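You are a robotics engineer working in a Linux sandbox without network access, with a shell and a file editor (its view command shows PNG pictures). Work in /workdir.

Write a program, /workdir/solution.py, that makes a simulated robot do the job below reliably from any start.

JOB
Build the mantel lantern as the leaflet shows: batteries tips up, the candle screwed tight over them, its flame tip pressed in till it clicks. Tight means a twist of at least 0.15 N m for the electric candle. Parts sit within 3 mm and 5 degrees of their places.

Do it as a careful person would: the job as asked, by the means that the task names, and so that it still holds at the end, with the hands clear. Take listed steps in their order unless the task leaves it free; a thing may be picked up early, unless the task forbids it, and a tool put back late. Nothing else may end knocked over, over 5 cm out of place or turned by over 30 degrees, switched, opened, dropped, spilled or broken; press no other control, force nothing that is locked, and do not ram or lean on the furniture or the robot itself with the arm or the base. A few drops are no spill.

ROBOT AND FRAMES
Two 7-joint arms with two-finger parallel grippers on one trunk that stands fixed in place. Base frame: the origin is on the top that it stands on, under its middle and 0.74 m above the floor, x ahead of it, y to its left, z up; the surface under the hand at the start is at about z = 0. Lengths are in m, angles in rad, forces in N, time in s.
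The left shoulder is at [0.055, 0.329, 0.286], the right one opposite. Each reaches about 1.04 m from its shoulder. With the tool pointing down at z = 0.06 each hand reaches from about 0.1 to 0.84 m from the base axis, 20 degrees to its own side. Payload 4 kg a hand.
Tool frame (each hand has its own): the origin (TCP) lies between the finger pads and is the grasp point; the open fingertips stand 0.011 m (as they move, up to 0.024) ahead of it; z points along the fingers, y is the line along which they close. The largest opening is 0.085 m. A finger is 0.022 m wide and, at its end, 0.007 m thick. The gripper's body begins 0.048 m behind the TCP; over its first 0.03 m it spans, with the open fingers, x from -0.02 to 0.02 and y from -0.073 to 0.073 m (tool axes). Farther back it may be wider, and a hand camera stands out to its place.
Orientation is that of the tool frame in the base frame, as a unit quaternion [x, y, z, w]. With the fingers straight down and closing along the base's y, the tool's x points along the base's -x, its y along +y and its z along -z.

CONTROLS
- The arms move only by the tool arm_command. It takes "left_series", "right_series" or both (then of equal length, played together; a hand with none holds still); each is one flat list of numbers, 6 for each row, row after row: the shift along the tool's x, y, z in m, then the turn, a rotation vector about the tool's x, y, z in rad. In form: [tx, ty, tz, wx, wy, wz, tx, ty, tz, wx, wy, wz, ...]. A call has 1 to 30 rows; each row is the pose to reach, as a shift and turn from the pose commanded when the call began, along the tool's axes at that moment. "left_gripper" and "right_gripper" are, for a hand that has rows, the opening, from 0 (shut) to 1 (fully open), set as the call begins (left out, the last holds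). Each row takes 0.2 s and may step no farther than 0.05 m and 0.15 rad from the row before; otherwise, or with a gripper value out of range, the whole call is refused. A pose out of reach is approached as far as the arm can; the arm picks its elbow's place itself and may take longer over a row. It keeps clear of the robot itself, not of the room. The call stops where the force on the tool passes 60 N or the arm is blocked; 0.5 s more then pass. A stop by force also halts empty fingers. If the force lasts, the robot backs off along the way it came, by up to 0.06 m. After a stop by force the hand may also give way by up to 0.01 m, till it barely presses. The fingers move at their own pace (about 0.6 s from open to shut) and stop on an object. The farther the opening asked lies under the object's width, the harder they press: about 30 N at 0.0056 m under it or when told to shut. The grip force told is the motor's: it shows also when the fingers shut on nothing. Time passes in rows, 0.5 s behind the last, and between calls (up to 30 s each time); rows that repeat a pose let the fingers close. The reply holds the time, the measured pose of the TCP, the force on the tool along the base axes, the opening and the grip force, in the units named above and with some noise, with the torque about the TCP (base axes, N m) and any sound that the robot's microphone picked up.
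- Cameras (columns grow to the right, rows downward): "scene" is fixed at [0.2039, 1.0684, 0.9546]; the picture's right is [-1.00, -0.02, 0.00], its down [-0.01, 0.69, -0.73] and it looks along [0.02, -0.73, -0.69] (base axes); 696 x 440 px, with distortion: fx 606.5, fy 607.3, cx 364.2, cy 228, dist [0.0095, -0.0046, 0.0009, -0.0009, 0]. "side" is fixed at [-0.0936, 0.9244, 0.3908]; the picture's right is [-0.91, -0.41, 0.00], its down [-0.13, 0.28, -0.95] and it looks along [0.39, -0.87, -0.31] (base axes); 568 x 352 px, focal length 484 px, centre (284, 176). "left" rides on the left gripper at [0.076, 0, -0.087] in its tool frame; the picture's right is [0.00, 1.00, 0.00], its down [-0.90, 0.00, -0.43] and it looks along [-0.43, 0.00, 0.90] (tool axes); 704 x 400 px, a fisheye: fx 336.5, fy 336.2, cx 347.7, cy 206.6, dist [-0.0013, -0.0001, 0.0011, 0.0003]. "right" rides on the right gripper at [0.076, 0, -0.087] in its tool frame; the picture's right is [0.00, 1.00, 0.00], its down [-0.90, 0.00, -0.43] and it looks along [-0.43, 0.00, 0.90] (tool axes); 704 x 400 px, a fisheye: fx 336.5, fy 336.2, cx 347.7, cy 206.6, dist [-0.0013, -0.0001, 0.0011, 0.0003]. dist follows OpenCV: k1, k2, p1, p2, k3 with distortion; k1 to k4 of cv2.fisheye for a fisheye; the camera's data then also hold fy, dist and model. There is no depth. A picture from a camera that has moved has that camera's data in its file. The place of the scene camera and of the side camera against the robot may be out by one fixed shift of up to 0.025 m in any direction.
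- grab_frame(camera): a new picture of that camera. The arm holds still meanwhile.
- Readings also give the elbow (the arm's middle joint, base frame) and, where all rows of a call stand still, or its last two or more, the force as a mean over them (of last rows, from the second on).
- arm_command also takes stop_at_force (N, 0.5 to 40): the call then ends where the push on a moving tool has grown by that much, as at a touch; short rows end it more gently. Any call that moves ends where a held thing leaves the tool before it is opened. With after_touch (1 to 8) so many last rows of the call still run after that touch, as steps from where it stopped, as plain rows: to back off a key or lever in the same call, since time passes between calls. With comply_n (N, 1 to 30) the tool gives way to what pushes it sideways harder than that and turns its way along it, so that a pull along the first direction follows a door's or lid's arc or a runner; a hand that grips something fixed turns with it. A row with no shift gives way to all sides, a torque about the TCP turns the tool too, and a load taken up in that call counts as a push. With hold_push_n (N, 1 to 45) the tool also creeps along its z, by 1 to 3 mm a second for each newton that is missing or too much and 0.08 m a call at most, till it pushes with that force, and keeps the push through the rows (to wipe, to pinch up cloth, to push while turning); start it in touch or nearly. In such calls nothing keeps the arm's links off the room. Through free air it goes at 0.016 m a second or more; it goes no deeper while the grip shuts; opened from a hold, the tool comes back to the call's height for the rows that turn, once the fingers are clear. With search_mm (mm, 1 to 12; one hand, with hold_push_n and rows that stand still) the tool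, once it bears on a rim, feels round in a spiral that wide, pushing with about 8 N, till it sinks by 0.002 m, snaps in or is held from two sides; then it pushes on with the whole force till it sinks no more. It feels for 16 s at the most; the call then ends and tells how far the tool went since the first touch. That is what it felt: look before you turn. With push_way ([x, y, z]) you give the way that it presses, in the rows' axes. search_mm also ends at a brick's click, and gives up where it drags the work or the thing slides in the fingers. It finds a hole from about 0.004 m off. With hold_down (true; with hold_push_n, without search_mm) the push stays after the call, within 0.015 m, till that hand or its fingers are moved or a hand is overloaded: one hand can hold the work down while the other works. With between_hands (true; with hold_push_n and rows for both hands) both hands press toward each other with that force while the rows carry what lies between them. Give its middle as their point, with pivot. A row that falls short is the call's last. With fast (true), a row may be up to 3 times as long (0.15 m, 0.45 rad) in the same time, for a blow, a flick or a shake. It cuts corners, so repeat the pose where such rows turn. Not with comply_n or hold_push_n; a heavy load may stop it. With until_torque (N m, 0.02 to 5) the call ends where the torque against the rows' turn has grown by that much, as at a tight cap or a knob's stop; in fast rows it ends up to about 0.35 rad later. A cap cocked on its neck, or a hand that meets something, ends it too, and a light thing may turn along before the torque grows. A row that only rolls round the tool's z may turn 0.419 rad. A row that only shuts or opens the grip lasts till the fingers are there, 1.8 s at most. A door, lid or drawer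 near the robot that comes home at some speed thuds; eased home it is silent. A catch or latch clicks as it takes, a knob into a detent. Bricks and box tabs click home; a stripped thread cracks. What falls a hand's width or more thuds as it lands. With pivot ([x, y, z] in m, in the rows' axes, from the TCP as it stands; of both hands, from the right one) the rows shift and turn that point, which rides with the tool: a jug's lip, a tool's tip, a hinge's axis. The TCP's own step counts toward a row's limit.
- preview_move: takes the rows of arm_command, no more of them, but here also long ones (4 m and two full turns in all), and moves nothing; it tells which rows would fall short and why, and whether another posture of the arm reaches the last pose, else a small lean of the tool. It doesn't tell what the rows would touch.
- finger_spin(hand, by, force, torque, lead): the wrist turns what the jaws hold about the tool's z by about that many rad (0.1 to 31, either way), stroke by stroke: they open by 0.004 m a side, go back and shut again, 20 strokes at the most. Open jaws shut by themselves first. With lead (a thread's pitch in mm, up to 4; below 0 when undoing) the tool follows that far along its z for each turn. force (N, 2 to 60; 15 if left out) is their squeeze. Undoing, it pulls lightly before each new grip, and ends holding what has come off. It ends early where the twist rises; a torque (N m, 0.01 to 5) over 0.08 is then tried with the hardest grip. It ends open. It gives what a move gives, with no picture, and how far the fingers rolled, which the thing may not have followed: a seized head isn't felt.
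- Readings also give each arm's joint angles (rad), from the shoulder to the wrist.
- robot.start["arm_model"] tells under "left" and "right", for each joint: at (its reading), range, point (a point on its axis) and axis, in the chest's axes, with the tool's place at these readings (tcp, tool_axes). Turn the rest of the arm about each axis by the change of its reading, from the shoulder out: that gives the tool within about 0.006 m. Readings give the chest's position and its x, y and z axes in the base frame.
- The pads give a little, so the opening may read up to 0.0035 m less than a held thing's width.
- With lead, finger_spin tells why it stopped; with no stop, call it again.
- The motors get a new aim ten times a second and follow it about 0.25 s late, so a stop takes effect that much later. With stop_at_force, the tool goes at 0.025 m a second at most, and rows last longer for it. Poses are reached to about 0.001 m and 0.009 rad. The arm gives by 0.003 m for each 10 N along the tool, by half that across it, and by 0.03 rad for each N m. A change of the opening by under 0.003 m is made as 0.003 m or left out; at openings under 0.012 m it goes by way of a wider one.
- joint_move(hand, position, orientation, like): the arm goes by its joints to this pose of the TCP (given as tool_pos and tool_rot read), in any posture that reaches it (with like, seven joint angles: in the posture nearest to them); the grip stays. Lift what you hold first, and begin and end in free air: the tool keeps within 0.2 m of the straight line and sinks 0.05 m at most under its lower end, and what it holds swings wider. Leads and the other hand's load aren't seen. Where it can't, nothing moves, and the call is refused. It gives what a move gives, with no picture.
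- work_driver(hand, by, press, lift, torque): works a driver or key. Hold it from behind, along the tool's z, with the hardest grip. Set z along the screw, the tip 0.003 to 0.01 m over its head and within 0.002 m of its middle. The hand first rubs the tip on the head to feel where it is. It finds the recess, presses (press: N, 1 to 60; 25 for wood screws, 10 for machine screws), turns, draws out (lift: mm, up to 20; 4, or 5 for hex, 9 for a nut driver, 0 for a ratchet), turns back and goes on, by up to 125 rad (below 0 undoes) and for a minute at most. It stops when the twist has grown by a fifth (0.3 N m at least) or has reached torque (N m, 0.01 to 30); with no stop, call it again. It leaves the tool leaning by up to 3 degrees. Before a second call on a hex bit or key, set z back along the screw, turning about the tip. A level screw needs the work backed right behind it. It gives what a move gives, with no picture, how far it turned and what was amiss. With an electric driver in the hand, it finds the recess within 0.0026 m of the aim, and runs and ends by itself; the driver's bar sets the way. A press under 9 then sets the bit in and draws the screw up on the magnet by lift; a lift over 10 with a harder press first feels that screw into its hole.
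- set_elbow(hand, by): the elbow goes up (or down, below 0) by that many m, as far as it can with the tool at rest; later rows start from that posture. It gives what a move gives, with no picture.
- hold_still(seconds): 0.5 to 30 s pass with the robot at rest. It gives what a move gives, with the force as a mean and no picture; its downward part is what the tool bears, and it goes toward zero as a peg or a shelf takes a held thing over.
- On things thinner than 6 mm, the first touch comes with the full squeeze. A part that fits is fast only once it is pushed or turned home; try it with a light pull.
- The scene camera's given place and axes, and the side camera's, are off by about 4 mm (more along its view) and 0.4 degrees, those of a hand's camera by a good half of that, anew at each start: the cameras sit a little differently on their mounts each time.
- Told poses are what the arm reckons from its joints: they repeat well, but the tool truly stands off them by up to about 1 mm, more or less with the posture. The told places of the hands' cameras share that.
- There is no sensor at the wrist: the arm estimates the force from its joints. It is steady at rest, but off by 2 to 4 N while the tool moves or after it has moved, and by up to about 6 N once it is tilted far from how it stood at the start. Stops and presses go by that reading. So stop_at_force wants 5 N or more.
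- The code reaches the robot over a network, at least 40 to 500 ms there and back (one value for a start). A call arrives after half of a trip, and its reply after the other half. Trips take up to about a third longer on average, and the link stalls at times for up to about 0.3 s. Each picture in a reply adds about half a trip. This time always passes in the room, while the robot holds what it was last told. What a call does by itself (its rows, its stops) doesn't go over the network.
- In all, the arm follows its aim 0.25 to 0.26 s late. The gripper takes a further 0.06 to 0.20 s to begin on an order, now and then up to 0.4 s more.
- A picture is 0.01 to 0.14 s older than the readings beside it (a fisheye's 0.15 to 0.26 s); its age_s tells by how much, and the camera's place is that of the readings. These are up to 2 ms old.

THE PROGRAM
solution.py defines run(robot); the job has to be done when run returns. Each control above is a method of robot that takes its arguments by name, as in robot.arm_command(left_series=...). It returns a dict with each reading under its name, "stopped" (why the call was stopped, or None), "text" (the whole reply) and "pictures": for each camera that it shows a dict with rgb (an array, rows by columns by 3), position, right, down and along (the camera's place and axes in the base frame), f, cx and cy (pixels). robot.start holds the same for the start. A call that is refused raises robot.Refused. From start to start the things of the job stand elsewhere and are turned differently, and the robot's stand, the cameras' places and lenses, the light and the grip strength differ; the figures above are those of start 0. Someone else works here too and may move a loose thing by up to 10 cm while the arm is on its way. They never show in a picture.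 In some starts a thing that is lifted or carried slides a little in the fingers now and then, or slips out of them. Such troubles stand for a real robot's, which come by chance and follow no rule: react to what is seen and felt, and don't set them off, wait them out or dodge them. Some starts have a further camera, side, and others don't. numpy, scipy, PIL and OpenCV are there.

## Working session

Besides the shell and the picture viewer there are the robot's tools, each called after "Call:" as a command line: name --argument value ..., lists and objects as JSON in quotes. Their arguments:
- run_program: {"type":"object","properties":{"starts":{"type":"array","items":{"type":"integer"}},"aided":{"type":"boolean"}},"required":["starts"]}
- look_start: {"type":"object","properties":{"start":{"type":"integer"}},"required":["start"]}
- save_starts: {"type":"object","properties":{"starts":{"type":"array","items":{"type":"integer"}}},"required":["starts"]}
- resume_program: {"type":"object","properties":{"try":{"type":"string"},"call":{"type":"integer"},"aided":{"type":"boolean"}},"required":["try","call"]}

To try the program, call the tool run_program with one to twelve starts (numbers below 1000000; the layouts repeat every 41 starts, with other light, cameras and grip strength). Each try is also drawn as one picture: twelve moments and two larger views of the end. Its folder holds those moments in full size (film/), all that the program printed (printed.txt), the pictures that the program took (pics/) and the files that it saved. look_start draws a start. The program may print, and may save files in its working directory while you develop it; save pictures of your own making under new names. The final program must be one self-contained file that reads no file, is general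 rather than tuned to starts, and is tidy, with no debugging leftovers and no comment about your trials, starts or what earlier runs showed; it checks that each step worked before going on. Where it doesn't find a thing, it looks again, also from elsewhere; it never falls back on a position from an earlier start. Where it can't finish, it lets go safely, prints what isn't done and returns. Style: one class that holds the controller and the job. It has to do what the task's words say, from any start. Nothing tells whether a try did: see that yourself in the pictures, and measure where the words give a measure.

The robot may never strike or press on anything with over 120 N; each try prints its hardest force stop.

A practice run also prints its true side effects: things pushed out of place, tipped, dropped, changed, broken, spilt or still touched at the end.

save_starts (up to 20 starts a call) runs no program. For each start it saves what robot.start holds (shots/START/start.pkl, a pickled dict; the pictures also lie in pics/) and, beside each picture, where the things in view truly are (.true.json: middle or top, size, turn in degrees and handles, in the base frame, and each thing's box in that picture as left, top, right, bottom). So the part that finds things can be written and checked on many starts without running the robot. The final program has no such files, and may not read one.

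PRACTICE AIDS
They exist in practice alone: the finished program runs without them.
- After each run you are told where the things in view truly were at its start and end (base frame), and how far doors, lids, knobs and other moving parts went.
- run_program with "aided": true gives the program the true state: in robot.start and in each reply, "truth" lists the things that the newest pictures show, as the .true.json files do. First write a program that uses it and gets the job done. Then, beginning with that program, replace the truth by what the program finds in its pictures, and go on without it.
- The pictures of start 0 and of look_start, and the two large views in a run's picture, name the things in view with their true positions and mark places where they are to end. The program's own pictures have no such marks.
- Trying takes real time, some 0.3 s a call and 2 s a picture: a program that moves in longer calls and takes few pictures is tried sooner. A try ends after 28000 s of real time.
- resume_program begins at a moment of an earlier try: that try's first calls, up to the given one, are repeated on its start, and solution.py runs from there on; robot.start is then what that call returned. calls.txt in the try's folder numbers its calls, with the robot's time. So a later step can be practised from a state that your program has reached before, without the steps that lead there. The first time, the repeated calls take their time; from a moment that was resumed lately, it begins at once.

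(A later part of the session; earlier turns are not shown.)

View /workdir/v/a.png

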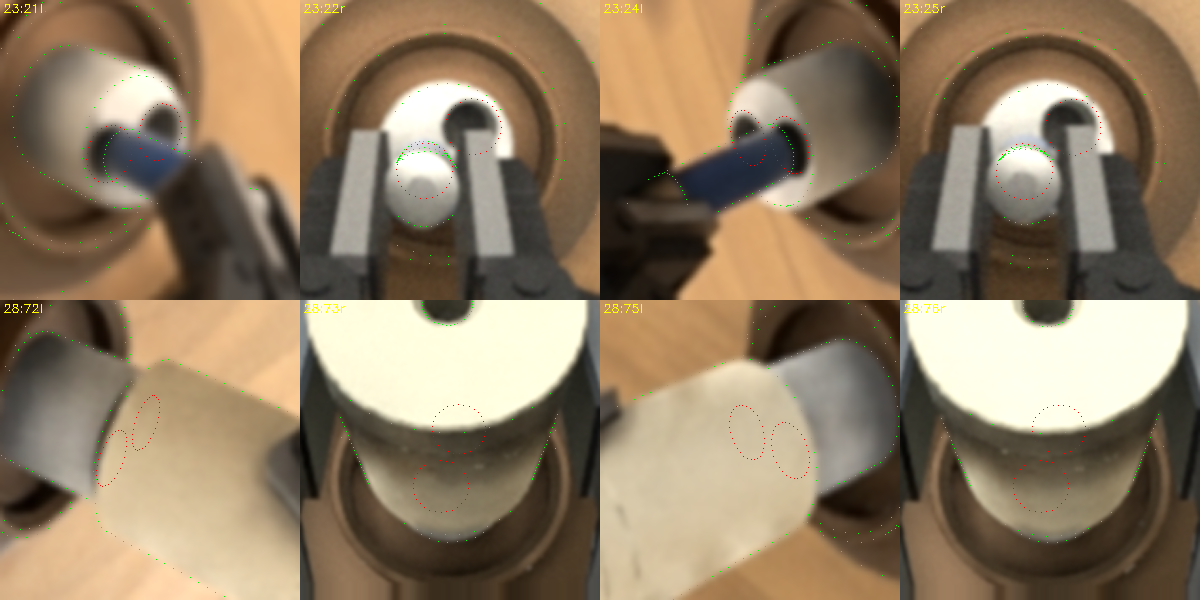

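```bash
cd /workdir && wc -l src/*.py && cat src/00_head.py src/10_motion.py
```

```text
  126 src/00_head.py
  313 src/10_motion.py
  252 src/20_pictures.py
  205 src/30_fitting.py
  258 src/40_planning.py
  212 src/50_looking.py
  188 src/60_handling.py
  104 src/70_job.py
 1658 total
"""Builds the mantel lantern: two batteries, candle, flame tip, chimney and roof onto the foot.

Every part is a body of revolution.  Its pose is (base, axis): the middle of its lower end and the
way from there to its upper end.  Lengths are in m, angles in rad, all in the robot's base frame.
"""
import contextlib
import itertools
import math

import cv2
import numpy as np
from scipy.spatial import cKDTree
from scipy.spatial.transform import Rotation

HANDS = ("left", "right")
UP = np.array([0.0, 0.0, 1.0])
FULL_OPEN = 0.085
PLAY = 0.012                                       # how much wider than a part the fingers go round it
CAMERA_AT = np.array([0.076, 0.0, -0.087])         # in the tool frame
CAMERA_AXES = Rotation.from_euler("YZ", [-0.446, math.pi / 2]).as_matrix()
STEPS = ["battery 1", "battery 2", "candle", "flame", "chimney", "roof"]
TABLE_MIDDLE, TABLE_SPAN = (0.42, 0.0), 0.62       # the square that the arms can reach

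# Each part's section (radius, height along its axis), and the corners of it that show as edges.
SECTION = {kind: (np.array(corners) / 1000, edges) for kind, (corners, edges) in {
    "foot": ([(0, 0), (56, 0), (56, 9.5), (35.8, 18), (35.8, 28), (33.3, 28), (30.4, 25), (30.4, 18), (18, 18),
              (18, 46), (17.05, 48.6), (0, 48.6)], (1, 2, 3, 4, 5, 8, 10)),
    "battery": ([(0, 0), (6.8, 0), (6.8, 33.2), (6.8, 47), (0, 47)], (1, 2, 3)),
    "candle": ([(0, 50), (18.5, 50), (18.5, 0), (22.9, 0), (22.8, 75.5), (4.1, 74.3), (4, 65), (0, 65)], (2, 3, 4, 5)),
    "flame": ([(0, 0), (3.8, 0), (3.8, 12), (6.8, 12), (7.2, 20), (6.5, 28), (4, 37), (0.5, 45), (0, 45)], (1, 3)),
    "chimney": ([(26, 0), (29.3, 0), (29.3, 135), (26, 135)], (1, 2, 3)),
    "roof": ([(0, 0), (25, 0), (25, 8), (36, 8), (36, 10.7), (5, 30), (5, 33), (10.8, 33), (10.8, 47.3),
              (0, 47.3)], (4, 7, 8)),
}.items()}
LENGTH = {"foot": 0.05, "battery": 0.05, "candle": 0.076, "flame": 0.045, "chimney": 0.135, "roof": 0.05}
# Cylinders (radius, from, to along the axis) that stand for each part as an obstacle.
SOLID = {
    "foot": [(0.056, 0, 0.012), (0.047, 0, 0.017), (0.036, 0, 0.028), (0.018, 0, 0.05)],
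    "battery": [(0.007, 0, 0.05)],
    "candle": [(0.023, 0, 0.076)],
    "flame": [(0.004, 0, 0.045), (0.007, 0.012, 0.034)],
    "chimney": [(0.0295, 0, 0.135)],
    "roof": [(0.025, 0, 0.025), (0.036, 0.008, 0.018), (0.011, 0, 0.05)],
}
# How each part is gripped: its width, the pinch's height on it, the fingertips' reach past the pinch, the best lean.
GRIP = {"battery": (0.014, 0.041, 0.006, 0.0), "candle": (0.046, 0.052, 0.012, 0.9), "flame": (0.0143, 0.023, 0.006, 1.45),
        "chimney": (0.0586, 0.114, 0.012, 0.0), "roof": (0.022, 0.042, 0.011, 0.0)}
# Heights of each part's lower end: above all that it goes over, where its fit begins, and in its seat.
SEAT = {"battery": (0.075, 0.0495, 0.02), "candle": (0.078, 0.0495, 0.024), "flame": (0.104, 0.096, 0.0845),
        "chimney": (0.142, 0.028, 0.02), "roof": (0.165, 0.155, 0.146)}
PROUD = {"battery": 0.022, "flame": 0.008, "roof": 0.006}      # how high these may stand and still be pressed home
BELOW = {"battery": "foot", "candle": "foot", "flame": "candle", "chimney": "foot", "roof": "chimney"}
TIGHT, SCREWED_DOWN = 0.27, 0.02                   # the candle's twist in N m, and its height then
BORE_OFFSET, BORE_RADIUS, BORE_TOP = 0.0086, 0.0073, 0.0488
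# Colours, told against the table's wood; "free" is space through which some view sees that wood.
FREE, WOOD, DARK, HOLE, PALE, CREAM, BLUE, ORANGE, BRASS, DULL = range(10)
# What each part looks like: a colour with the rings (radius, height) that have it.
LOOKS = {
    "foot": [(DARK, [(0.048, 0.012)]), (DULL, [(0.016, 0.047)]), (WOOD, [(0.07, 0)]), (DARK, [(0.033, 0.026)])],
    "battery": [(BLUE, [(0, 0.008), (0, 0.022)]), (PALE, [(0, 0.045)]), (FREE, [(0.018, 0.012), (0.018, 0.04)])],
    "candle": [(CREAM, [(0.021, 0.005), (0.021, 0.038), (0.021, 0.071)]), (FREE, [(0.04, 0.01), (0.04, 0.066)]),
               (FREE, [(0.021, -0.009), (0.021, 0.085)])],
    "flame": [(ORANGE, [(0, 0.018), (0, 0.026), (0, 0.033)]), (PALE, [(0, 0.005)]), (FREE, [(0.015, 0.022)])],
    "chimney": [(DULL, [(0.024, 0.015)]), (DULL, [(0.024, 0.07)]), (DULL, [(0.026, 0.13)]),
                (FREE, [(0.042, 0.01), (0.042, 0.07), (0.042, 0.13)]), (FREE, [(0.025, 0.15)])],
    "roof": [(DARK, [(0.028, 0.015)]), (BRASS, [(0.005, 0.045)]), (WOOD, [(0.05, 0)])],
}


class Setback(Exception):
    """A step did not go as planned and has to be tried anew."""


def unit(v):
    v = np.asarray(v, float)
    return v / (np.linalg.norm(v, axis=-1, keepdims=True) + 1e-12)


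def level(angle):
    """The level direction at this angle from the base's x."""
    return np.stack([np.cos(angle), np.sin(angle), 0 * np.asarray(angle)], -1)


def turned(vector):
    return Rotation.from_rotvec(vector).as_matrix()


def ramp(value, none, full):
    return np.clip((value - none) / (full - none), 0, 1)


def kind_of(name):
    return name.split()[0]


def middle_of(name, pose):
    return pose[0] + pose[1] * LENGTH[kind_of(name)] / 2


def end_for_end(name, pose):
    return pose[0] + pose[1] * LENGTH[kind_of(name)], -pose[1]


def width_of(load):
    """How wide a held part is between the fingers; it may be pinched end to end."""
    kind = kind_of(load[0])
    return LENGTH[kind] if abs(load[2][1]) > 0.7 else GRIP[kind][0]


def other_than(hand):
    return HANDS[hand == "left"]


def across(axis):
    """Two directions square to the axis and to each other."""
    first = unit(np.cross(axis, UP) if abs(axis[2]) < 0.9 else np.cross([0, 1.0, 0], axis))
    return first, np.cross(axis, first)


def hand_axes(axis, side, lean):
    """Tool axes that point down a part's axis, with the camera to one side, leaning away from it."""
    sin, cos = np.sin(lean)[..., None], np.cos(lean)[..., None]
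    x, z = cos * side + sin * axis, sin * side - cos * axis
    return np.stack([x, np.cross(z, x), z], -1)


class LanternBuilder:
    def __init__(self, robot):
        self.robot = robot
        self.state = dict(robot.start)
        self.random = np.random.default_rng(0)
        self.arms = {hand: self.read_arm(hand) for hand in HANDS}
        self.mount = {hand: np.zeros(6) for hand in HANDS}   # how each hand camera sits off its told place
        self.calibrated = set()
        self.rays, self.wood = {}, {}
        self.parts = {}                                      # name -> (base, axis) of what is not in a hand
        self.seated = []                                     # the parts that are built in
        self.missing = {}                                    # name -> where to look for it first
        self.bore_angle, self.bores_known = 0.0, False
        self.block, self.block_shifted = None, False         # the parts block's place and angle
        self.restless = 0.0                                  # how far plans vary after a setback
        self.held = {hand: None for hand in HANDS}           # (name, base, axis) in the tool frame
        self.room = {"unseen": self.convex([UP, -level(0.0)], [0.27, -0.12]),      # guesses till the first look
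                     "ahead": self.convex([-level(0.0)], [-0.7]),
                     "left": self.convex([[0, -1, 0]], [-0.48]), "right": self.convex([[0, 1, 0]], [-0.48])}

    # ------------------------------------------------------------------ controls

    def note(self, *words):
        np.set_printoptions(suppress=True, linewidth=200)
        print(f"[{self.state['time']:.0f}]", *(np.round(np.hstack(w), 4) if isinstance(w, (tuple, np.ndarray)) else round(float(w), 4) if isinstance(w, (float, np.floating)) else w for w in words), file=open("log.txt", "a"))

    def dump(self, view):
        import pickle
        self.views = getattr(self, "views", 0) + 1
        keep = {k: getattr(self, k) for k in ("mount", "calibrated", "parts", "held", "seated", "room", "bore_angle", "bores_known", "missing", "wood")}
        keep["state"] = {k: v for k, v in self.state.items() if k != "pictures"}
        keep["hand"] = view["hand"]
        pickle.dump(keep, open(f"view_{self.views:03d}.pkl", "wb"))
        self.note("view", self.views, view["hand"])

    def send(self, control, **arguments):
        reply = getattr(self.robot, control)(**arguments)
        self.state.update(reply)
        if reply.get("heard") or reply.get("stopped") and "force on the tool changed" not in reply["stopped"]:
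            self.note("!!", control, reply.get("heard"), reply.get("stopped"))
        return reply

    def pose(self, hand):
        return (np.array(self.state[hand + "_tool_pos"]),
                Rotation.from_quat(self.state[hand + "_tool_rot"]).as_matrix())

    def joints(self, hand):
        return np.array(self.state[hand + "_joint angles"])

    def opening(self, hand):
        return self.state[hand + "_grip_width"]

    def move(self, hand, place=None, axes=None, opening=None, step=0.03, rest=0, **options):
        """One straight move of the tool; gives the reply."""
        here, now = self.pose(hand)
        shift = np.zeros(3) if place is None else now.T @ (place - here)
        turn = np.zeros(3) if axes is None else Rotation.from_matrix(now.T @ axes).as_rotvec()
        count = math.ceil(max(np.linalg.norm(shift) / step, np.linalg.norm(turn) / 0.14, 1))
        count = min(count, 30 - rest)
        shares = np.minimum(np.arange(1, count + rest + 1) / count, 1)
        options[hand + "_series"] = np.outer(shares, np.r_[shift, turn]).ravel().tolist()
        if opening is not None:
            options[hand + "_gripper"] = float(np.clip(opening / FULL_OPEN, 0, 1))
        reply = self.send("arm_command", **options)
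        self.check_hold(hand)
        return reply

    def reach(self, hand, place, axes=None, within=0.002, **options):
        """A straight move through free air, corrected till the tool is there."""
        for _ in range(4):
            reply = self.move(hand, place, axes, **options)
            miss = np.linalg.norm(self.pose(hand)[0] - place)
            if reply["stopped"] or miss > 0.012:
                raise Setback(f"the {hand} hand did not get to its pose")
            if miss < within:
                break

    def check_hold(self, hand):
        if self.held[hand] and self.opening(hand) < width_of(self.held[hand]) - 0.007:
            name, self.held[hand] = self.held[hand][0], None
            self.missing[name] = self.pose(hand)[0]
            raise Setback(f"the {name} slipped out of the fingers")

    # ------------------------------------------------------------------ kinematics

    def read_arm(self, hand):
        """The arm's joint axes in the base frame, and a stock of postures to start searches from."""
        model = self.state["arm_model"][hand]
        chest, origin = np.array(self.state["chest axes"]).T, np.array(self.state["chest position"])
        arm = {"at": np.array(model["at"]), "range": np.array(model["range"]).T,
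               "point": np.array(model["point"]) @ chest.T + origin, "axis": unit(np.array(model["axis"]) @ chest.T),
               "tcp": chest @ model["tcp"] + origin,
               "axes": Rotation.from_matrix(chest @ np.array(model["tool_axes"]).T).as_matrix()}
        stock = self.random.uniform([-2.4, -0.4, -1.0, 0.1, -2.9, -2, -3], [2.4, 1.8, 1.0, 2.5, 2.9, 2, 3], (200000, 7))
        place, axes = self.forward(arm, stock)[:2]
        useful = (axes[:, 2, 2] < 0.3) & (place[:, 2] > -0.05) & (place[:, 2] < 0.55) & (place[:, 0] > -0.15)
        arm["stock"], arm["index"] = stock[useful], cKDTree(self.pose_key(place[useful], axes[useful]))
        return arm

    @staticmethod
    def pose_key(place, axes):
        return np.hstack([place - 0.31 * axes[:, :, 2], 0.25 * axes[:, :, 2], 0.12 * axes[:, :, 0]])

    @staticmethod
    def forward(arm, postures):
        """Tool place, tool axes, joint points and joint axes for rows of joint angles."""
        turn, shift = np.tile(np.eye(3), (len(postures), 1, 1)), np.zeros((len(postures), 3))
        points, axes = [], []
        for point, axis, angle in zip(arm["point"], arm["axis"], (postures - arm["at"]).T[:, :, None, None]):
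            points.append(turn @ point + shift)
            axes.append(turn @ axis)
            cross = np.cross(np.eye(3), axis)
            turn = turn @ (np.eye(3) + np.sin(angle) * cross + (1 - np.cos(angle)) * (cross @ cross))
            shift = points[-1] - turn @ point
        return turn @ arm["tcp"] + shift, turn @ arm["axes"], np.stack(points, 1), np.stack(axes, 1)

    def inverse(self, hand, place, axes, postures, rounds=24, relax=True):
        """Postures near the given ones that reach the poses, and whether they do."""
        arm = self.arms[hand]
        low, high = arm["range"]
        postures = np.array(postures, float)
        for left in range(rounds, -1, -1):
            tcp, now, points, ways = self.forward(arm, postures)
            error = np.hstack([place - tcp, 0.3 * Rotation.from_matrix(axes @ now.transpose(0, 2, 1)).as_rotvec()])
            if not left:
                return postures, np.linalg.norm(error, axis=1) < 0.002
            wish = np.zeros_like(postures)
            if relax and left > 5:
                wish = -0.5 * ((2 * postures - low - high) / (high - low)) ** 7
                wish[:, 2] -= 0.25 * postures[:, 2]
            gain = np.concatenate([np.cross(ways, tcp[:, None] - points), 0.3 * ways], 2)
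            jacobian = gain.transpose(0, 2, 1)
            need = error[..., None] - jacobian @ wish[..., None]
            change = wish + (gain @ np.linalg.solve(jacobian @ gain + 3e-4 * np.eye(6), need))[..., 0]
            change /= np.maximum(1, np.abs(change).max(1, keepdims=True) / 0.5)
            postures = np.clip(postures + change, low + 0.06, high - 0.06)

    def strain(self, hand, postures):
        """A cost for joints near their ends, a straight wrist and an elbow swung far out."""
        low, high = self.arms[hand]["range"]
        margin = np.minimum(postures - low, high - postures)
        return (12 * (np.maximum(0, 0.45 - margin) ** 2).sum(1) + 8 * np.maximum(0, 0.35 - np.abs(postures[:, 5])) ** 2
                + 0.15 * postures[:, 2] ** 2 + 0.02 * postures[:, 4] ** 2)

    # ------------------------------------------------------------------ clearance

    @staticmethod
    def convex(normals, offsets):
        return np.array(normals, float), np.array(offsets, float)

    @staticmethod
    def finger_reach(opening):
        """How far the fingertips stand ahead of the TCP."""
        return 0.024 - 0.057 * (1 - math.sqrt(1 - ((opening / 2 - 0.006) / 0.057) ** 2))

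    def hand_balls(self, opening, load=None):
        """Balls (x, y, z, radius) in the tool frame that stand for the hand and for what it holds."""
        tip, half = self.finger_reach(opening), opening / 2
        finger = [(x, half + 0.0035, tip - 0.003, 0.004) for x in (-0.0075, 0, 0.0075)]
        finger += [(x, half + 0.004, tip - 0.012, 0.005) for x in (-0.0065, 0.0065)]
        finger += [(x, half + 0.0065, tip - 0.023, 0.0075) for x in (-0.005, 0.005)]
        finger += [(0, half + 0.011, tip - 0.036, 0.013), (0, half + 0.014, tip - 0.053, 0.019),
                   (0, 0.03 + 0.27 * opening, -0.062, 0.023), (0, 0.04, -0.09, 0.025), (0.052, 0.024, -0.172, 0.032)]
        balls = finger + [(x, -y, z, r) for x, y, z, r in finger]
        balls += [(0, 0, -0.085, 0.04), (0, 0, -0.12, 0.043), (0.078, 0, -0.097, 0.028), (0.05, 0, -0.125, 0.025)]
        balls += [(0, 0, z, 0.05) for z in (-0.16, -0.2, -0.24, -0.275, -0.31)]
        if load:
            name, base, axis = load
            for radius, low, high in SOLID[kind_of(name)]:
                inset = min(radius * 0.6, (high - low) / 2)
                balls += [(*(base + axis * s), radius) for s in np.linspace(low + inset, high - inset, 3)]
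        return np.array(balls)

    @staticmethod
    def link_balls(points):
        """Balls along the upper arm and the forearm."""
        centres = [points[:, a] + share * (points[:, b] - points[:, a])
                   for a, b, shares in ((1, 3, (0.5, 0.62, 0.74, 0.86, 1)), (3, 5, (0.2, 0.4, 0.6, 0.8))) for share in shares]
        return np.stack(centres, 1), np.array([0.055] * 4 + [0.078] + [0.055] * 4)

    def body_balls(self, hand, postures, opening, load=None):
        place, axes, points, _ = self.forward(self.arms[hand], postures)
        balls = self.hand_balls(opening, load)
        centres, radii = self.link_balls(points)
        return (np.concatenate([place[:, None] + balls[:, :3] @ axes.transpose(0, 2, 1), centres], 1),
                np.r_[balls[:, 3], radii])

    @staticmethod
    def cylinder_distance(points, base, axis, radius, low, high):
        along = (points - base) @ axis
        out = np.sqrt(np.maximum(((points - base) ** 2).sum(-1) - along ** 2, 0)) - radius
        over = np.maximum(low - along, along - high)
        return np.hypot(np.maximum(out, 0), np.maximum(over, 0)) + np.minimum(np.maximum(out, over), 0)

    def robot_cylinders(self):
        """The two arms' stands and the post between them."""
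        return ([(self.arms[hand]["point"][1] * [1, 1, 0], UP, 0.057, 0, 0.33) for hand in HANDS]
                + [(np.array([0, y, 0.106]), level(0.0), 0.014, -0.115, 0.071) for y in (-0.017, 0, 0.017)]
                + [(np.zeros(3), UP, 0.049, 0, 0.09), (0.1 * UP, unit([-0.25, 0, 1]), 0.03, 0, 0.9)])

    def gaps(self, centres, radii, ignore=()):
        """Each ball's distance from the room, the parts and the robot's fixed members (not from the top)."""
        gap = np.full(centres.shape[:-1], 1.0)
        for name, (normals, offsets) in self.room.items():
            if name not in ignore:
                gap = np.minimum(gap, (centres @ normals.T - offsets).max(-1))
        for name, (base, axis) in self.parts.items():
            for solid in SOLID[kind_of(name)] if name not in ignore else ():
                gap = np.minimum(gap, self.cylinder_distance(centres, base, axis, *solid))
        for cylinder in self.robot_cylinders():
            gap = np.minimum(gap, self.cylinder_distance(centres, *cylinder) - 0.004)
        return gap - radii

    @staticmethod
    def ball_gaps(centres, radii, others, sizes):
        others, sizes = others[sizes > 0.012], sizes[sizes > 0.012]
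        square = (centres ** 2).sum(-1, keepdims=True) - 2 * centres @ others.T + (others ** 2).sum(-1)
        return (np.sqrt(np.maximum(square, 0)) - sizes).min(-1) - radii

    def clearance(self, hand, postures, opening, load=None, ignore=(), alone=False):
        """The least gap of each posture; bulky members need more room than the fingers."""
        centres, radii = self.body_balls(hand, postures, opening, load)
        height = centres[..., 2] - radii
        gap = np.minimum(self.gaps(centres, radii, ignore), np.where(radii < 0.008, 8 * (height + 0.002), height))
        if not alone:
            other = other_than(hand)
            far, sizes = self.body_balls(other, self.joints(other)[None], self.opening(other), self.held[other])
            gap = np.minimum(gap, self.ball_gaps(centres, radii, far[0], sizes) - 0.015)
        return (gap - np.where(radii > 0.045, 0.012, 0)).min(1)

    # ------------------------------------------------------------------ paths

    def postures_for(self, hand, place, axes, seeds=6):
        """Several postures for each pose: their pose numbers and the postures."""
        arm = self.arms[hand]
        near = arm["index"].query(self.pose_key(place, axes), seeds)[1]
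        number = np.repeat(np.arange(len(place)), seeds)
        postures, good = self.inverse(hand, place[number], axes[number], arm["stock"][near.ravel()])
        good &= np.abs(postures[:, 2]) < 1.7
        return number[good], postures[good]

    @staticmethod
    def sampled(corners, spacing=0.05):
        """Postures along a path that is straight in the joints between its corners."""
        pieces = [np.linspace(a, b, 2 + int(np.abs((b - a) * [1, 1, 0.7, 0.8, 0.5, 0.5, 0.25]).max() / spacing))
                  for a, b in zip(corners, corners[1:])]
        return np.vstack(pieces)

    def trial_paths(self, hand, start, goal):
        """Corners of paths to try: straight, over raised ends, and by way of chance postures and places."""
        arm, ends = self.arms[hand], np.array([start, goal])
        (low, high), (place, axes) = arm["range"], self.forward(arm, ends)[:2]
        raised = [self.inverse(hand, place + rise * UP, axes, ends, 10, False)[0] for rise in (0.05, 0.1, 0.17, 0.25)]
        paths = [[start, goal]]
        for first, last in raised:
            paths += [[start, first, goal], [start, last, goal], [start, first, last, goal]]
        shares = self.random.random((50, 1))
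        seeds = start + shares * (goal - start)
        aims = place[0] + shares * (place[1] - place[0]) + self.random.uniform((-0.05, -0.15, 0), (0.3, 0.15, 0.25), (50, 3))
        vias = self.inverse(hand, aims, self.forward(arm, seeds)[1], seeds, 12)[0]
        for k in range(150):
            first, last = raised[self.random.integers(4)] if self.random.random() < 0.6 else ends
            via = first + (last - first) * np.clip(self.random.normal(0.5, 0.45, 7), -0.1, 1.1)
            via = vias[k] if k < len(vias) else via + self.random.normal(0, 0.25, 7) * self.random.random()
            paths.append([start, first, np.clip(via, low + 0.1, high - 0.1), last, goal])
        return paths

    def find_path(self, hand, start, goal, opening, load=None):
        """Corners of a short and low path clear of everything, or None."""
        arm, ends = self.arms[hand], np.array([start, goal])
        at_ends, place = self.clearance(hand, ends, opening, load) - 0.003, self.forward(arm, ends)[0]
        if at_ends[1] < min(0, self.clearance(hand, ends, opening, load, alone=True)[1]) - 0.004:
            return None
        for margin in (0.022, 0.015, 0.008, 0.008):
            ranked = []
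            for path in self.trial_paths(hand, start, goal):
                postures = self.sampled(path)
                tcp = self.forward(arm, postures)[0]
                length = np.linalg.norm(np.diff(tcp, axis=0), axis=1).sum() + 0.05 * np.abs(np.diff(postures, axis=0)).sum()
                ranked.append((length + 0.02 * len(path) + (3 if load else 0.5) * tcp[:, 2].max(), path, postures, tcp))
            for _, path, postures, tcp in sorted(ranked, key=lambda item: item[0]):
                need = (at_ends + 12 * margin * np.linalg.norm(tcp[:, None] - place, axis=2)).min(1).clip(None, margin)
                if all((self.clearance(hand, postures[k::4], opening, load) >= need[k::4]).all()
                       for k in (2, 0, 1, 3) if len(postures) > k):
                    return path
        return None

    def travel(self, hand, goal):
        """Takes the arm to a posture by a clear path; tells whether there was one."""
        path = self.find_path(hand, self.joints(hand), goal, self.opening(hand), self.held[hand]) or []
        for start, end in zip(path, path[1:]):
            if np.abs(end - start).max() > 0.01:
                self.hop(hand, start, end)
        return bool(path)

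    def hop(self, hand, start, end, splits=3):
        """One piece of a path; it is halved where it bends much or is refused."""
        place, axes = self.forward(self.arms[hand], np.linspace(start, end, 9))[:2]
        bend = np.linalg.norm(place - np.linspace(place[0], place[-1], 9), axis=1).max()
        if not splits or (bend < 0.12 and place[:, 2].min() > place[[0, -1], 2].min() - 0.03):
            try:
                reply = self.send("joint_move", hand=hand, position=place[-1].tolist(), like=end.tolist(),
                                  orientation=Rotation.from_matrix(axes[-1]).as_quat().tolist())
                self.check_hold(hand)
                if reply["stopped"]:
                    raise Setback(f"the {hand} arm was stopped on its way")
                return
            except self.robot.Refused as refusal:
                self.note("refused", hand, splits, start, end, place[0], place[-1], str(refusal))
                if not splits:
                    return self.reach(hand, place[-1], axes[-1], within=0.01)
        self.hop(hand, start, (start + end) / 2, splits - 1)
        self.hop(hand, (start + end) / 2, end, splits - 1)
```

```bash
cd /workdir && cat src/60_handling.py
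```

```text
    # ------------------------------------------------------------------ handling

    def pick(self, hand, load, side, postures):
        """Takes a resting part, looking at it twice on the way."""
        name, width = load[0], width_of(load)
        self.move(hand, opening=width + PLAY)
        self.go_along(hand, postures)
        for share in (0.7, 0):
            base, axis = self.confirm(name, [self.look(hand)])
            place, axes = self.tool_poses(load, base, axis, side)
            self.reach(hand, place - 0.028 * axes[:, 2] + share * self.lookout(axes), axes, within=0.0008)
        thin = GRIP[kind_of(name)][0] < 0.02 and abs(axis[2]) < 0.7      # the fingers then feel for the table
        self.move(hand, place - 0.004 * thin * UP, axes, step=0.002 if thin else 0.004, stop_at_force=6)
        self.note("grasp", self.pose(hand)[0] - place)
        if np.linalg.norm(self.pose(hand)[0] - place) > 0.005:
            raise Setback(f"the fingers met something on their way to the {name}")
        if thin:
            self.move(hand, self.pose(hand)[0] + 0.0012 * UP)
        self.move(hand, opening=width - PLAY)
        if not width - 0.005 < self.opening(hand) < width + 0.004:
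            self.move(hand, opening=width + PLAY)
            raise Setback(f"the fingers did not close on the {name}")
        place, axes = self.pose(hand)
        own_base = (base - place) @ axes * [1, 0, 1] + load[1] * [0, 1, 0]
        self.held[hand] = name, own_base, unit(axis @ axes * [1, 0, 1]) if width == GRIP[kind_of(name)][0] else load[2]
        del self.parts[name]
        self.move(hand, place + self.lift_from(name, base, axes), step=0.015)

    def lower(self, hand, height, step, force):
        """Lowers the load's base to a height, or till it bears on something; gives the height it got to."""
        name = self.held[hand][0]
        drop = self.things()[name][0][2] - height
        reply = self.move(hand, self.pose(hand)[0] - drop * UP, step=step, stop_at_force=force)
        self.note("lower", name, height, self.things()[name][0], reply["stopped"], np.array(self.state[hand + "_force"]))
        return self.things()[name][0][2]

    def let_go(self, hand):
        load = self.held[hand]
        self.parts[load[0]], self.held[hand] = self.things()[load[0]], None
        self.move(hand, opening=width_of(load) + 0.007)
        place, axes = self.pose(hand)
        self.move(hand, place + 0.05 * unit(UP - 2 * axes[:, 2]), step=0.015)

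    def put_down(self, hand, spots=None):
        """Lays or stands the held part on a free spot of the table."""
        name, _, own_axis = load = self.held[hand]
        spots = spots or self.free_spots(name, name not in ("chimney", "roof") and own_axis[2] > -0.85)
        cost, postures, base, axis, side = self.best_spot(hand, load, spots)
        self.note("put down", name, cost, base, axis)
        if not np.isfinite(cost):
            raise Setback(f"there is no place to put the {name} down")
        self.go_along(hand, postures)
        self.reach(hand, *self.tool_poses(load, base + 0.015 * UP, axis, side))
        self.lower(hand, base[2] - 0.004, 0.002, 5)
        self.move(hand, self.pose(hand)[0] + 0.0005 * UP)
        self.let_go(hand)
        self.parts[name] = base, axis

    def shift_block(self, name):
        """Slides the parts block 3 cm away from a part that lies against it."""
        (place, angle), middle = self.block, middle_of(name, self.parts[name])
        shifts = 0.03 * level(angle + np.arange(4) * math.pi / 2)
        outline = np.array([(x, y, 0.01) for x in np.linspace(-0.075, 0.075, 7) for y in (-0.025, 0.025)]) @ turned(angle * UP).T
        normals, offsets = self.room["block"]
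        costs = [10 * ramp(self.gaps(place + shift + outline, 0, [name, "block"]).min(), 0.005, -0.005)
                 - 100 * min((normals @ (middle - shift) - offsets).max(), 0.035) for shift in shifts]
        shift = shifts[np.argmin(costs)]
        along, way = (a.ravel() for a in np.meshgrid((-0.03, 0, 0.03), (angle, angle + math.pi)))
        grips = place + along[:, None] * level(angle) + (self.finger_reach(0.05) + 0.005) * UP
        places = np.stack([grips + 0.05 * UP, grips, grips + shift, grips + shift + 0.05 * UP], 1)
        axes = np.repeat(hand_axes(UP, level(way), np.zeros(len(way)))[:, None], 4, 1)
        hand, (above, grip, moved, clear), axes = self.go_with_either(places, axes, 0.075, 10 * np.abs(along), ["block"])
        self.move(hand, grip, axes[0], step=0.004, stop_at_force=6)
        if np.linalg.norm(self.pose(hand)[0] - grip) > 0.005:
            raise Setback("the fingers met something on their way to the block")
        self.move(hand, opening=0.044)
        self.block_shifted = True
        self.move(hand, moved, step=0.004, stop_at_force=12)
        self.enter_block((place + self.pose(hand)[0] - grip)[:2], angle)
        self.move(hand, opening=0.065)
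        self.move(hand, clear)

    def insert(self, hand, side, short):
        """Lines the held part up with its seat by sight and lowers it into it, or to that much short of it.

        Once it has borne on the rim, it is watched from two sides and tried at places that spiral outward."""
        name, misses = self.held[hand][0], 0
        _, entry, depth = SEAT[kind_of(name)]
        for _ in range(10):
            seat = self.measure(hand, misses > 0) + 0.0004 * math.sqrt(max(misses - 1, 0)) * level(2.4 * misses)
            base = self.things()[name][0]
            self.reach(hand, *self.tool_poses(self.held[hand], np.r_[seat[:2], max(base[2], entry + 0.002)], UP, side), within=0.0003)
            if base[2] > entry + 0.009:
                if self.lower(hand, entry + 0.004, 0.004, 7) > entry + 0.007:
                    self.move(hand, self.pose(hand)[0] + 0.004 * UP)
            elif np.linalg.norm((seat - base)[:2]) < 0.0025:
                goal = depth + short - 0.002 * (not short)
                height = self.lower(hand, max(entry - 0.007, goal), 0.0012, 7 + misses)
                if goal + 0.001 < height < entry - 0.004:
                    height = self.lower(hand, goal - 0.001 * (not short), 0.003, 10 + 2 * misses)
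                if name == "roof" and height < entry - 0.003:
                    height = self.lower(hand, depth - 0.012, 0.0015, 20)
                if height < depth + short + (0.006 if kind_of(name) == "battery" else 0.0025):
                    return
                misses += 1
                self.move(hand, self.pose(hand)[0] + max(entry + 0.004 - height, 0.003) * UP, step=0.005)
        self.bores_known = False
        raise Setback(f"the {name} did not go into its seat")

    def seat(self, hand):
        """Puts the held part into its seat, lets it go and checks that it is there."""
        name = self.held[hand][0]
        cost, postures, side, short = self.best_seating(hand, self.held[hand])
        if not np.isfinite(cost):
            self.put_down(hand)
            raise Setback(f"the {name} cannot be seated from this grip")
        self.go_along(hand, postures, SEAT[kind_of(name)][0] + 0.03)
        self.insert(hand, side, short)
        self.let_go(hand)
        self.accept(hand, name)

    def accept(self, hand, name, least=0.4):
        """Counts a part as built in if the two cameras show it in its seat."""
        seat = self.seat_of(name)
        self.parts[name] = seat + 0.002 * (name == "flame") * UP, UP
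        excess = self.inspect(hand, name, least) - seat[2]
        self.parts[name][0][2] = seat[2] + excess * (excess > 0.001)
        if excess > PROUD.get(kind_of(name), 0.003):
            raise Setback(f"the {name} is not down in its seat")
        self.seated.append(name)

    def recheck(self, name):
        """Looks, from above, at a part that may be on the lantern but was not seen to go into its seat."""
        top = self.parts[name][0][2] + LENGTH[kind_of(name)]
        hand, _ = self.above(name, (top + 0.09, top + 0.07), 0.06)
        with contextlib.suppress(Setback):
            self.accept(hand, name, 0.56)
        if name in self.missing:
            raise Setback(f"the {name} is not on the lantern")

    def above(self, name, heights, opening, rolls=()):
        """Takes an empty hand, pointing down, above a built-in part; gives the hand and its axes."""
        stops = [(height, 0) for height in heights] + [(heights[-1], roll) for roll in rolls]
        first = hand_axes(UP, level(np.radians(np.arange(0, 360, 15))), np.zeros(24))
        places = np.tile([self.parts[name][0] * [1, 1, 0] + height * UP for height, _ in stops], (24, 1, 1))
        axes = np.stack([first @ turned(roll * UP) for _, roll in stops], 1)
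        hand, _, axes = self.go_with_either(places, axes, opening, ignore=self.seated, watched=heights[-1])
        return hand, axes[0]

    def tighten(self):
        """Screws the candle down till the twist is well over what counts as tight."""
        hand, axes = self.above("candle", (0.16, 0.095), 0.066, (1.5, 3.0, 4.5))
        self.inspect(hand, "candle")
        place = self.parts["candle"][0] * [1, 1, 0]
        self.reach(hand, place + 0.13 * UP, axes, within=0.0006)
        if self.move(hand, place + 0.095 * UP, axes, step=0.005, stop_at_force=7)["stopped"]:
            raise Setback("the fingers met something on their way round the candle")
        reply = self.send("finger_spin", hand=hand, by=16, force=15, torque=TIGHT, lead=2)
        self.note("spin", reply["fingers rolled"], reply["strokes"], self.pose(hand)[0], self.joints(hand)[6])
        self.move(hand, opening=0.06)
        self.move(hand, self.pose(hand)[0] + 0.06 * UP)
        self.parts["candle"] = place + 0.021 * UP, UP
        height = self.inspect(hand, "candle")
        if "rose to the torque" not in (reply["stopped"] or "") or height > SCREWED_DOWN + 0.002:
            raise Setback("the candle is not yet tight")
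        self.parts["candle"] = self.parts["candle"][0] * [1, 1, 0] + SCREWED_DOWN * UP, UP

    def press(self, name):
        """Presses a part with one fingertip, harder and harder till it is home; the flame tip has to click."""
        seat = SEAT[kind_of(name)][2]
        depth = seat + LENGTH[kind_of(name)] + self.finger_reach(0)
        hand, axes = self.above(name, (depth + 0.047, depth), 0.0)
        height = self.inspect(hand, name)
        home = self.seat_of(name) * [1, 1, 0] + depth * UP + 0.003 * axes[:, 1]
        self.reach(hand, home + (0.013 + height - seat) * UP, axes, within=0.0005)
        for past in (0.004, 0.007, 0.01, 0.013, 0.016):       # the arm gives by 3 mm for each 10 N
            reply = self.move(hand, home - past * UP, axes, step=0.0012, stop_at_force=40)
            left = self.pose(hand)[0][2] - depth
            self.note("press", past, self.pose(hand)[0] - home, self.state[hand + "_force"], reply.get("heard"))
            if reply.get("heard") or reply["stopped"] or self.state[hand + "_force"][2] > 45 or name != "flame" and left < 0:
                break
        self.move(hand, self.pose(hand)[0] + 0.05 * UP)
        self.parts[name][0][2] = seat
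        height = self.inspect(hand, name)
        if height > seat + (0.004 if name == "flame" else 0.002) or abs(left) > 0.003:
            self.parts[name][0][2] = height
            raise Setback(f"the {name} is not pressed home")
```

```bash
cd /workdir && cat src/70_job.py
```

```text
    # ------------------------------------------------------------------ the job

    def take(self, name):
        """Gets a part into a hand in a grip that can seat it, if need be by way of a better spot; gives the hand."""
        plan = self.plan_pick(name, self.best_seating)
        if not plan and self.block and not self.block_shifted:
            block = self.room.pop("block")
            hindered = self.plan_pick(name, self.best_seating)
            self.room["block"] = block
            if hindered:
                self.shift_block(name)
                plan = self.plan_pick(name, self.best_seating)
        if not plan:
            spots = self.free_spots(name, name not in ("chimney", "roof"))
            detour = self.plan_pick(name, lambda hand, load: self.best_spot(hand, load, spots), makeshift=True)
            if detour:
                self.pick(*detour)
                self.put_down(detour[0], spots)
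                plan = self.plan_pick(name, self.best_seating)
        if not plan:
            raise Setback(f"the {name} cannot be taken")
        self.pick(*plan)
        return plan[0]

    def install(self, name):
        """One step of the leaflet."""
        holder = next((hand for hand in HANDS if self.held[hand]), None)
        for lost in ("foot", name):
            if lost in self.missing:
                self.search(lost)
        if kind_of(name) == "battery" and not self.bores_known:
            self.calibrate(other_than(holder))
        if name not in self.seated and not holder and self.on_lantern(self.parts[name][0]):
            self.recheck(name)
        if name not in self.seated:
            self.seat(holder or self.take(name))
        if name == "candle":
            self.tighten()
        elif name == "flame" or kind_of(name) in PROUD and self.parts[name][0][2] > self.seat_of(name)[2]:
            self.press(name)

    def prepare(self, hand):
        if "foot" in self.missing:
            self.search("foot")
        self.calibrate(hand)

    def order_batteries(self):
        """A battery that lies needs a level hand, for which there is more room while the holder is empty."""
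        first, second = STEPS[:2]
        if first not in self.missing and second not in self.missing and abs(self.parts[second][1][2]) < 0.7:
            self.parts[first], self.parts[second] = self.parts[second], self.parts[first]

    def withdraw(self):
        """Backs each hand away from whatever it is close to."""
        for hand in HANDS:
            if self.clearance(hand, self.joints(hand)[None], self.opening(hand), self.held[hand])[0] < 0.008:
                place, axes = self.pose(hand)
                self.move(hand, place + 0.04 * (UP if self.held[hand] else unit(UP - 2 * axes[:, 2])), step=0.015)

    def persist(self, step, *arguments, tries=8):
        """Tries a step till it works, a little differently after each setback."""
        for tried in range(tries):
            self.restless = 0.2 * tried
            try:
                if tried:
                    self.withdraw()
                return step(*arguments)
            except Setback as setback:
                print("Setback:", setback)
                self.note("Setback:", setback)
                reason = setback
        raise reason

    def clear_hands(self):
        """Puts down whatever is still held, and lifts the hand that is next to the lantern."""
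        for hand in HANDS:
            if self.held[hand]:
                self.put_down(hand)
            place = self.pose(hand)[0]
            if "foot" in self.parts and np.linalg.norm((place - self.parts["foot"][0])[:2]) < 0.08:
                self.move(hand, place + 0.06 * UP)

    def build(self):
        left = list(STEPS)
        try:
            self.persist(self.survey)
            for hand in HANDS:
                self.persist(self.prepare, hand)
            self.order_batteries()
            while left:
                self.persist(self.install, left[0])
                left.pop(0)
            print("The lantern is built.")
        except Setback as setback:
            print(f"Not done: {', '.join(left)} ({setback}).")
        try:
            self.persist(self.clear_hands, tries=3)
        except Setback as setback:
            print(f"The hands are not clear ({setback}).")


def run(robot):
    LanternBuilder(robot).build()
```

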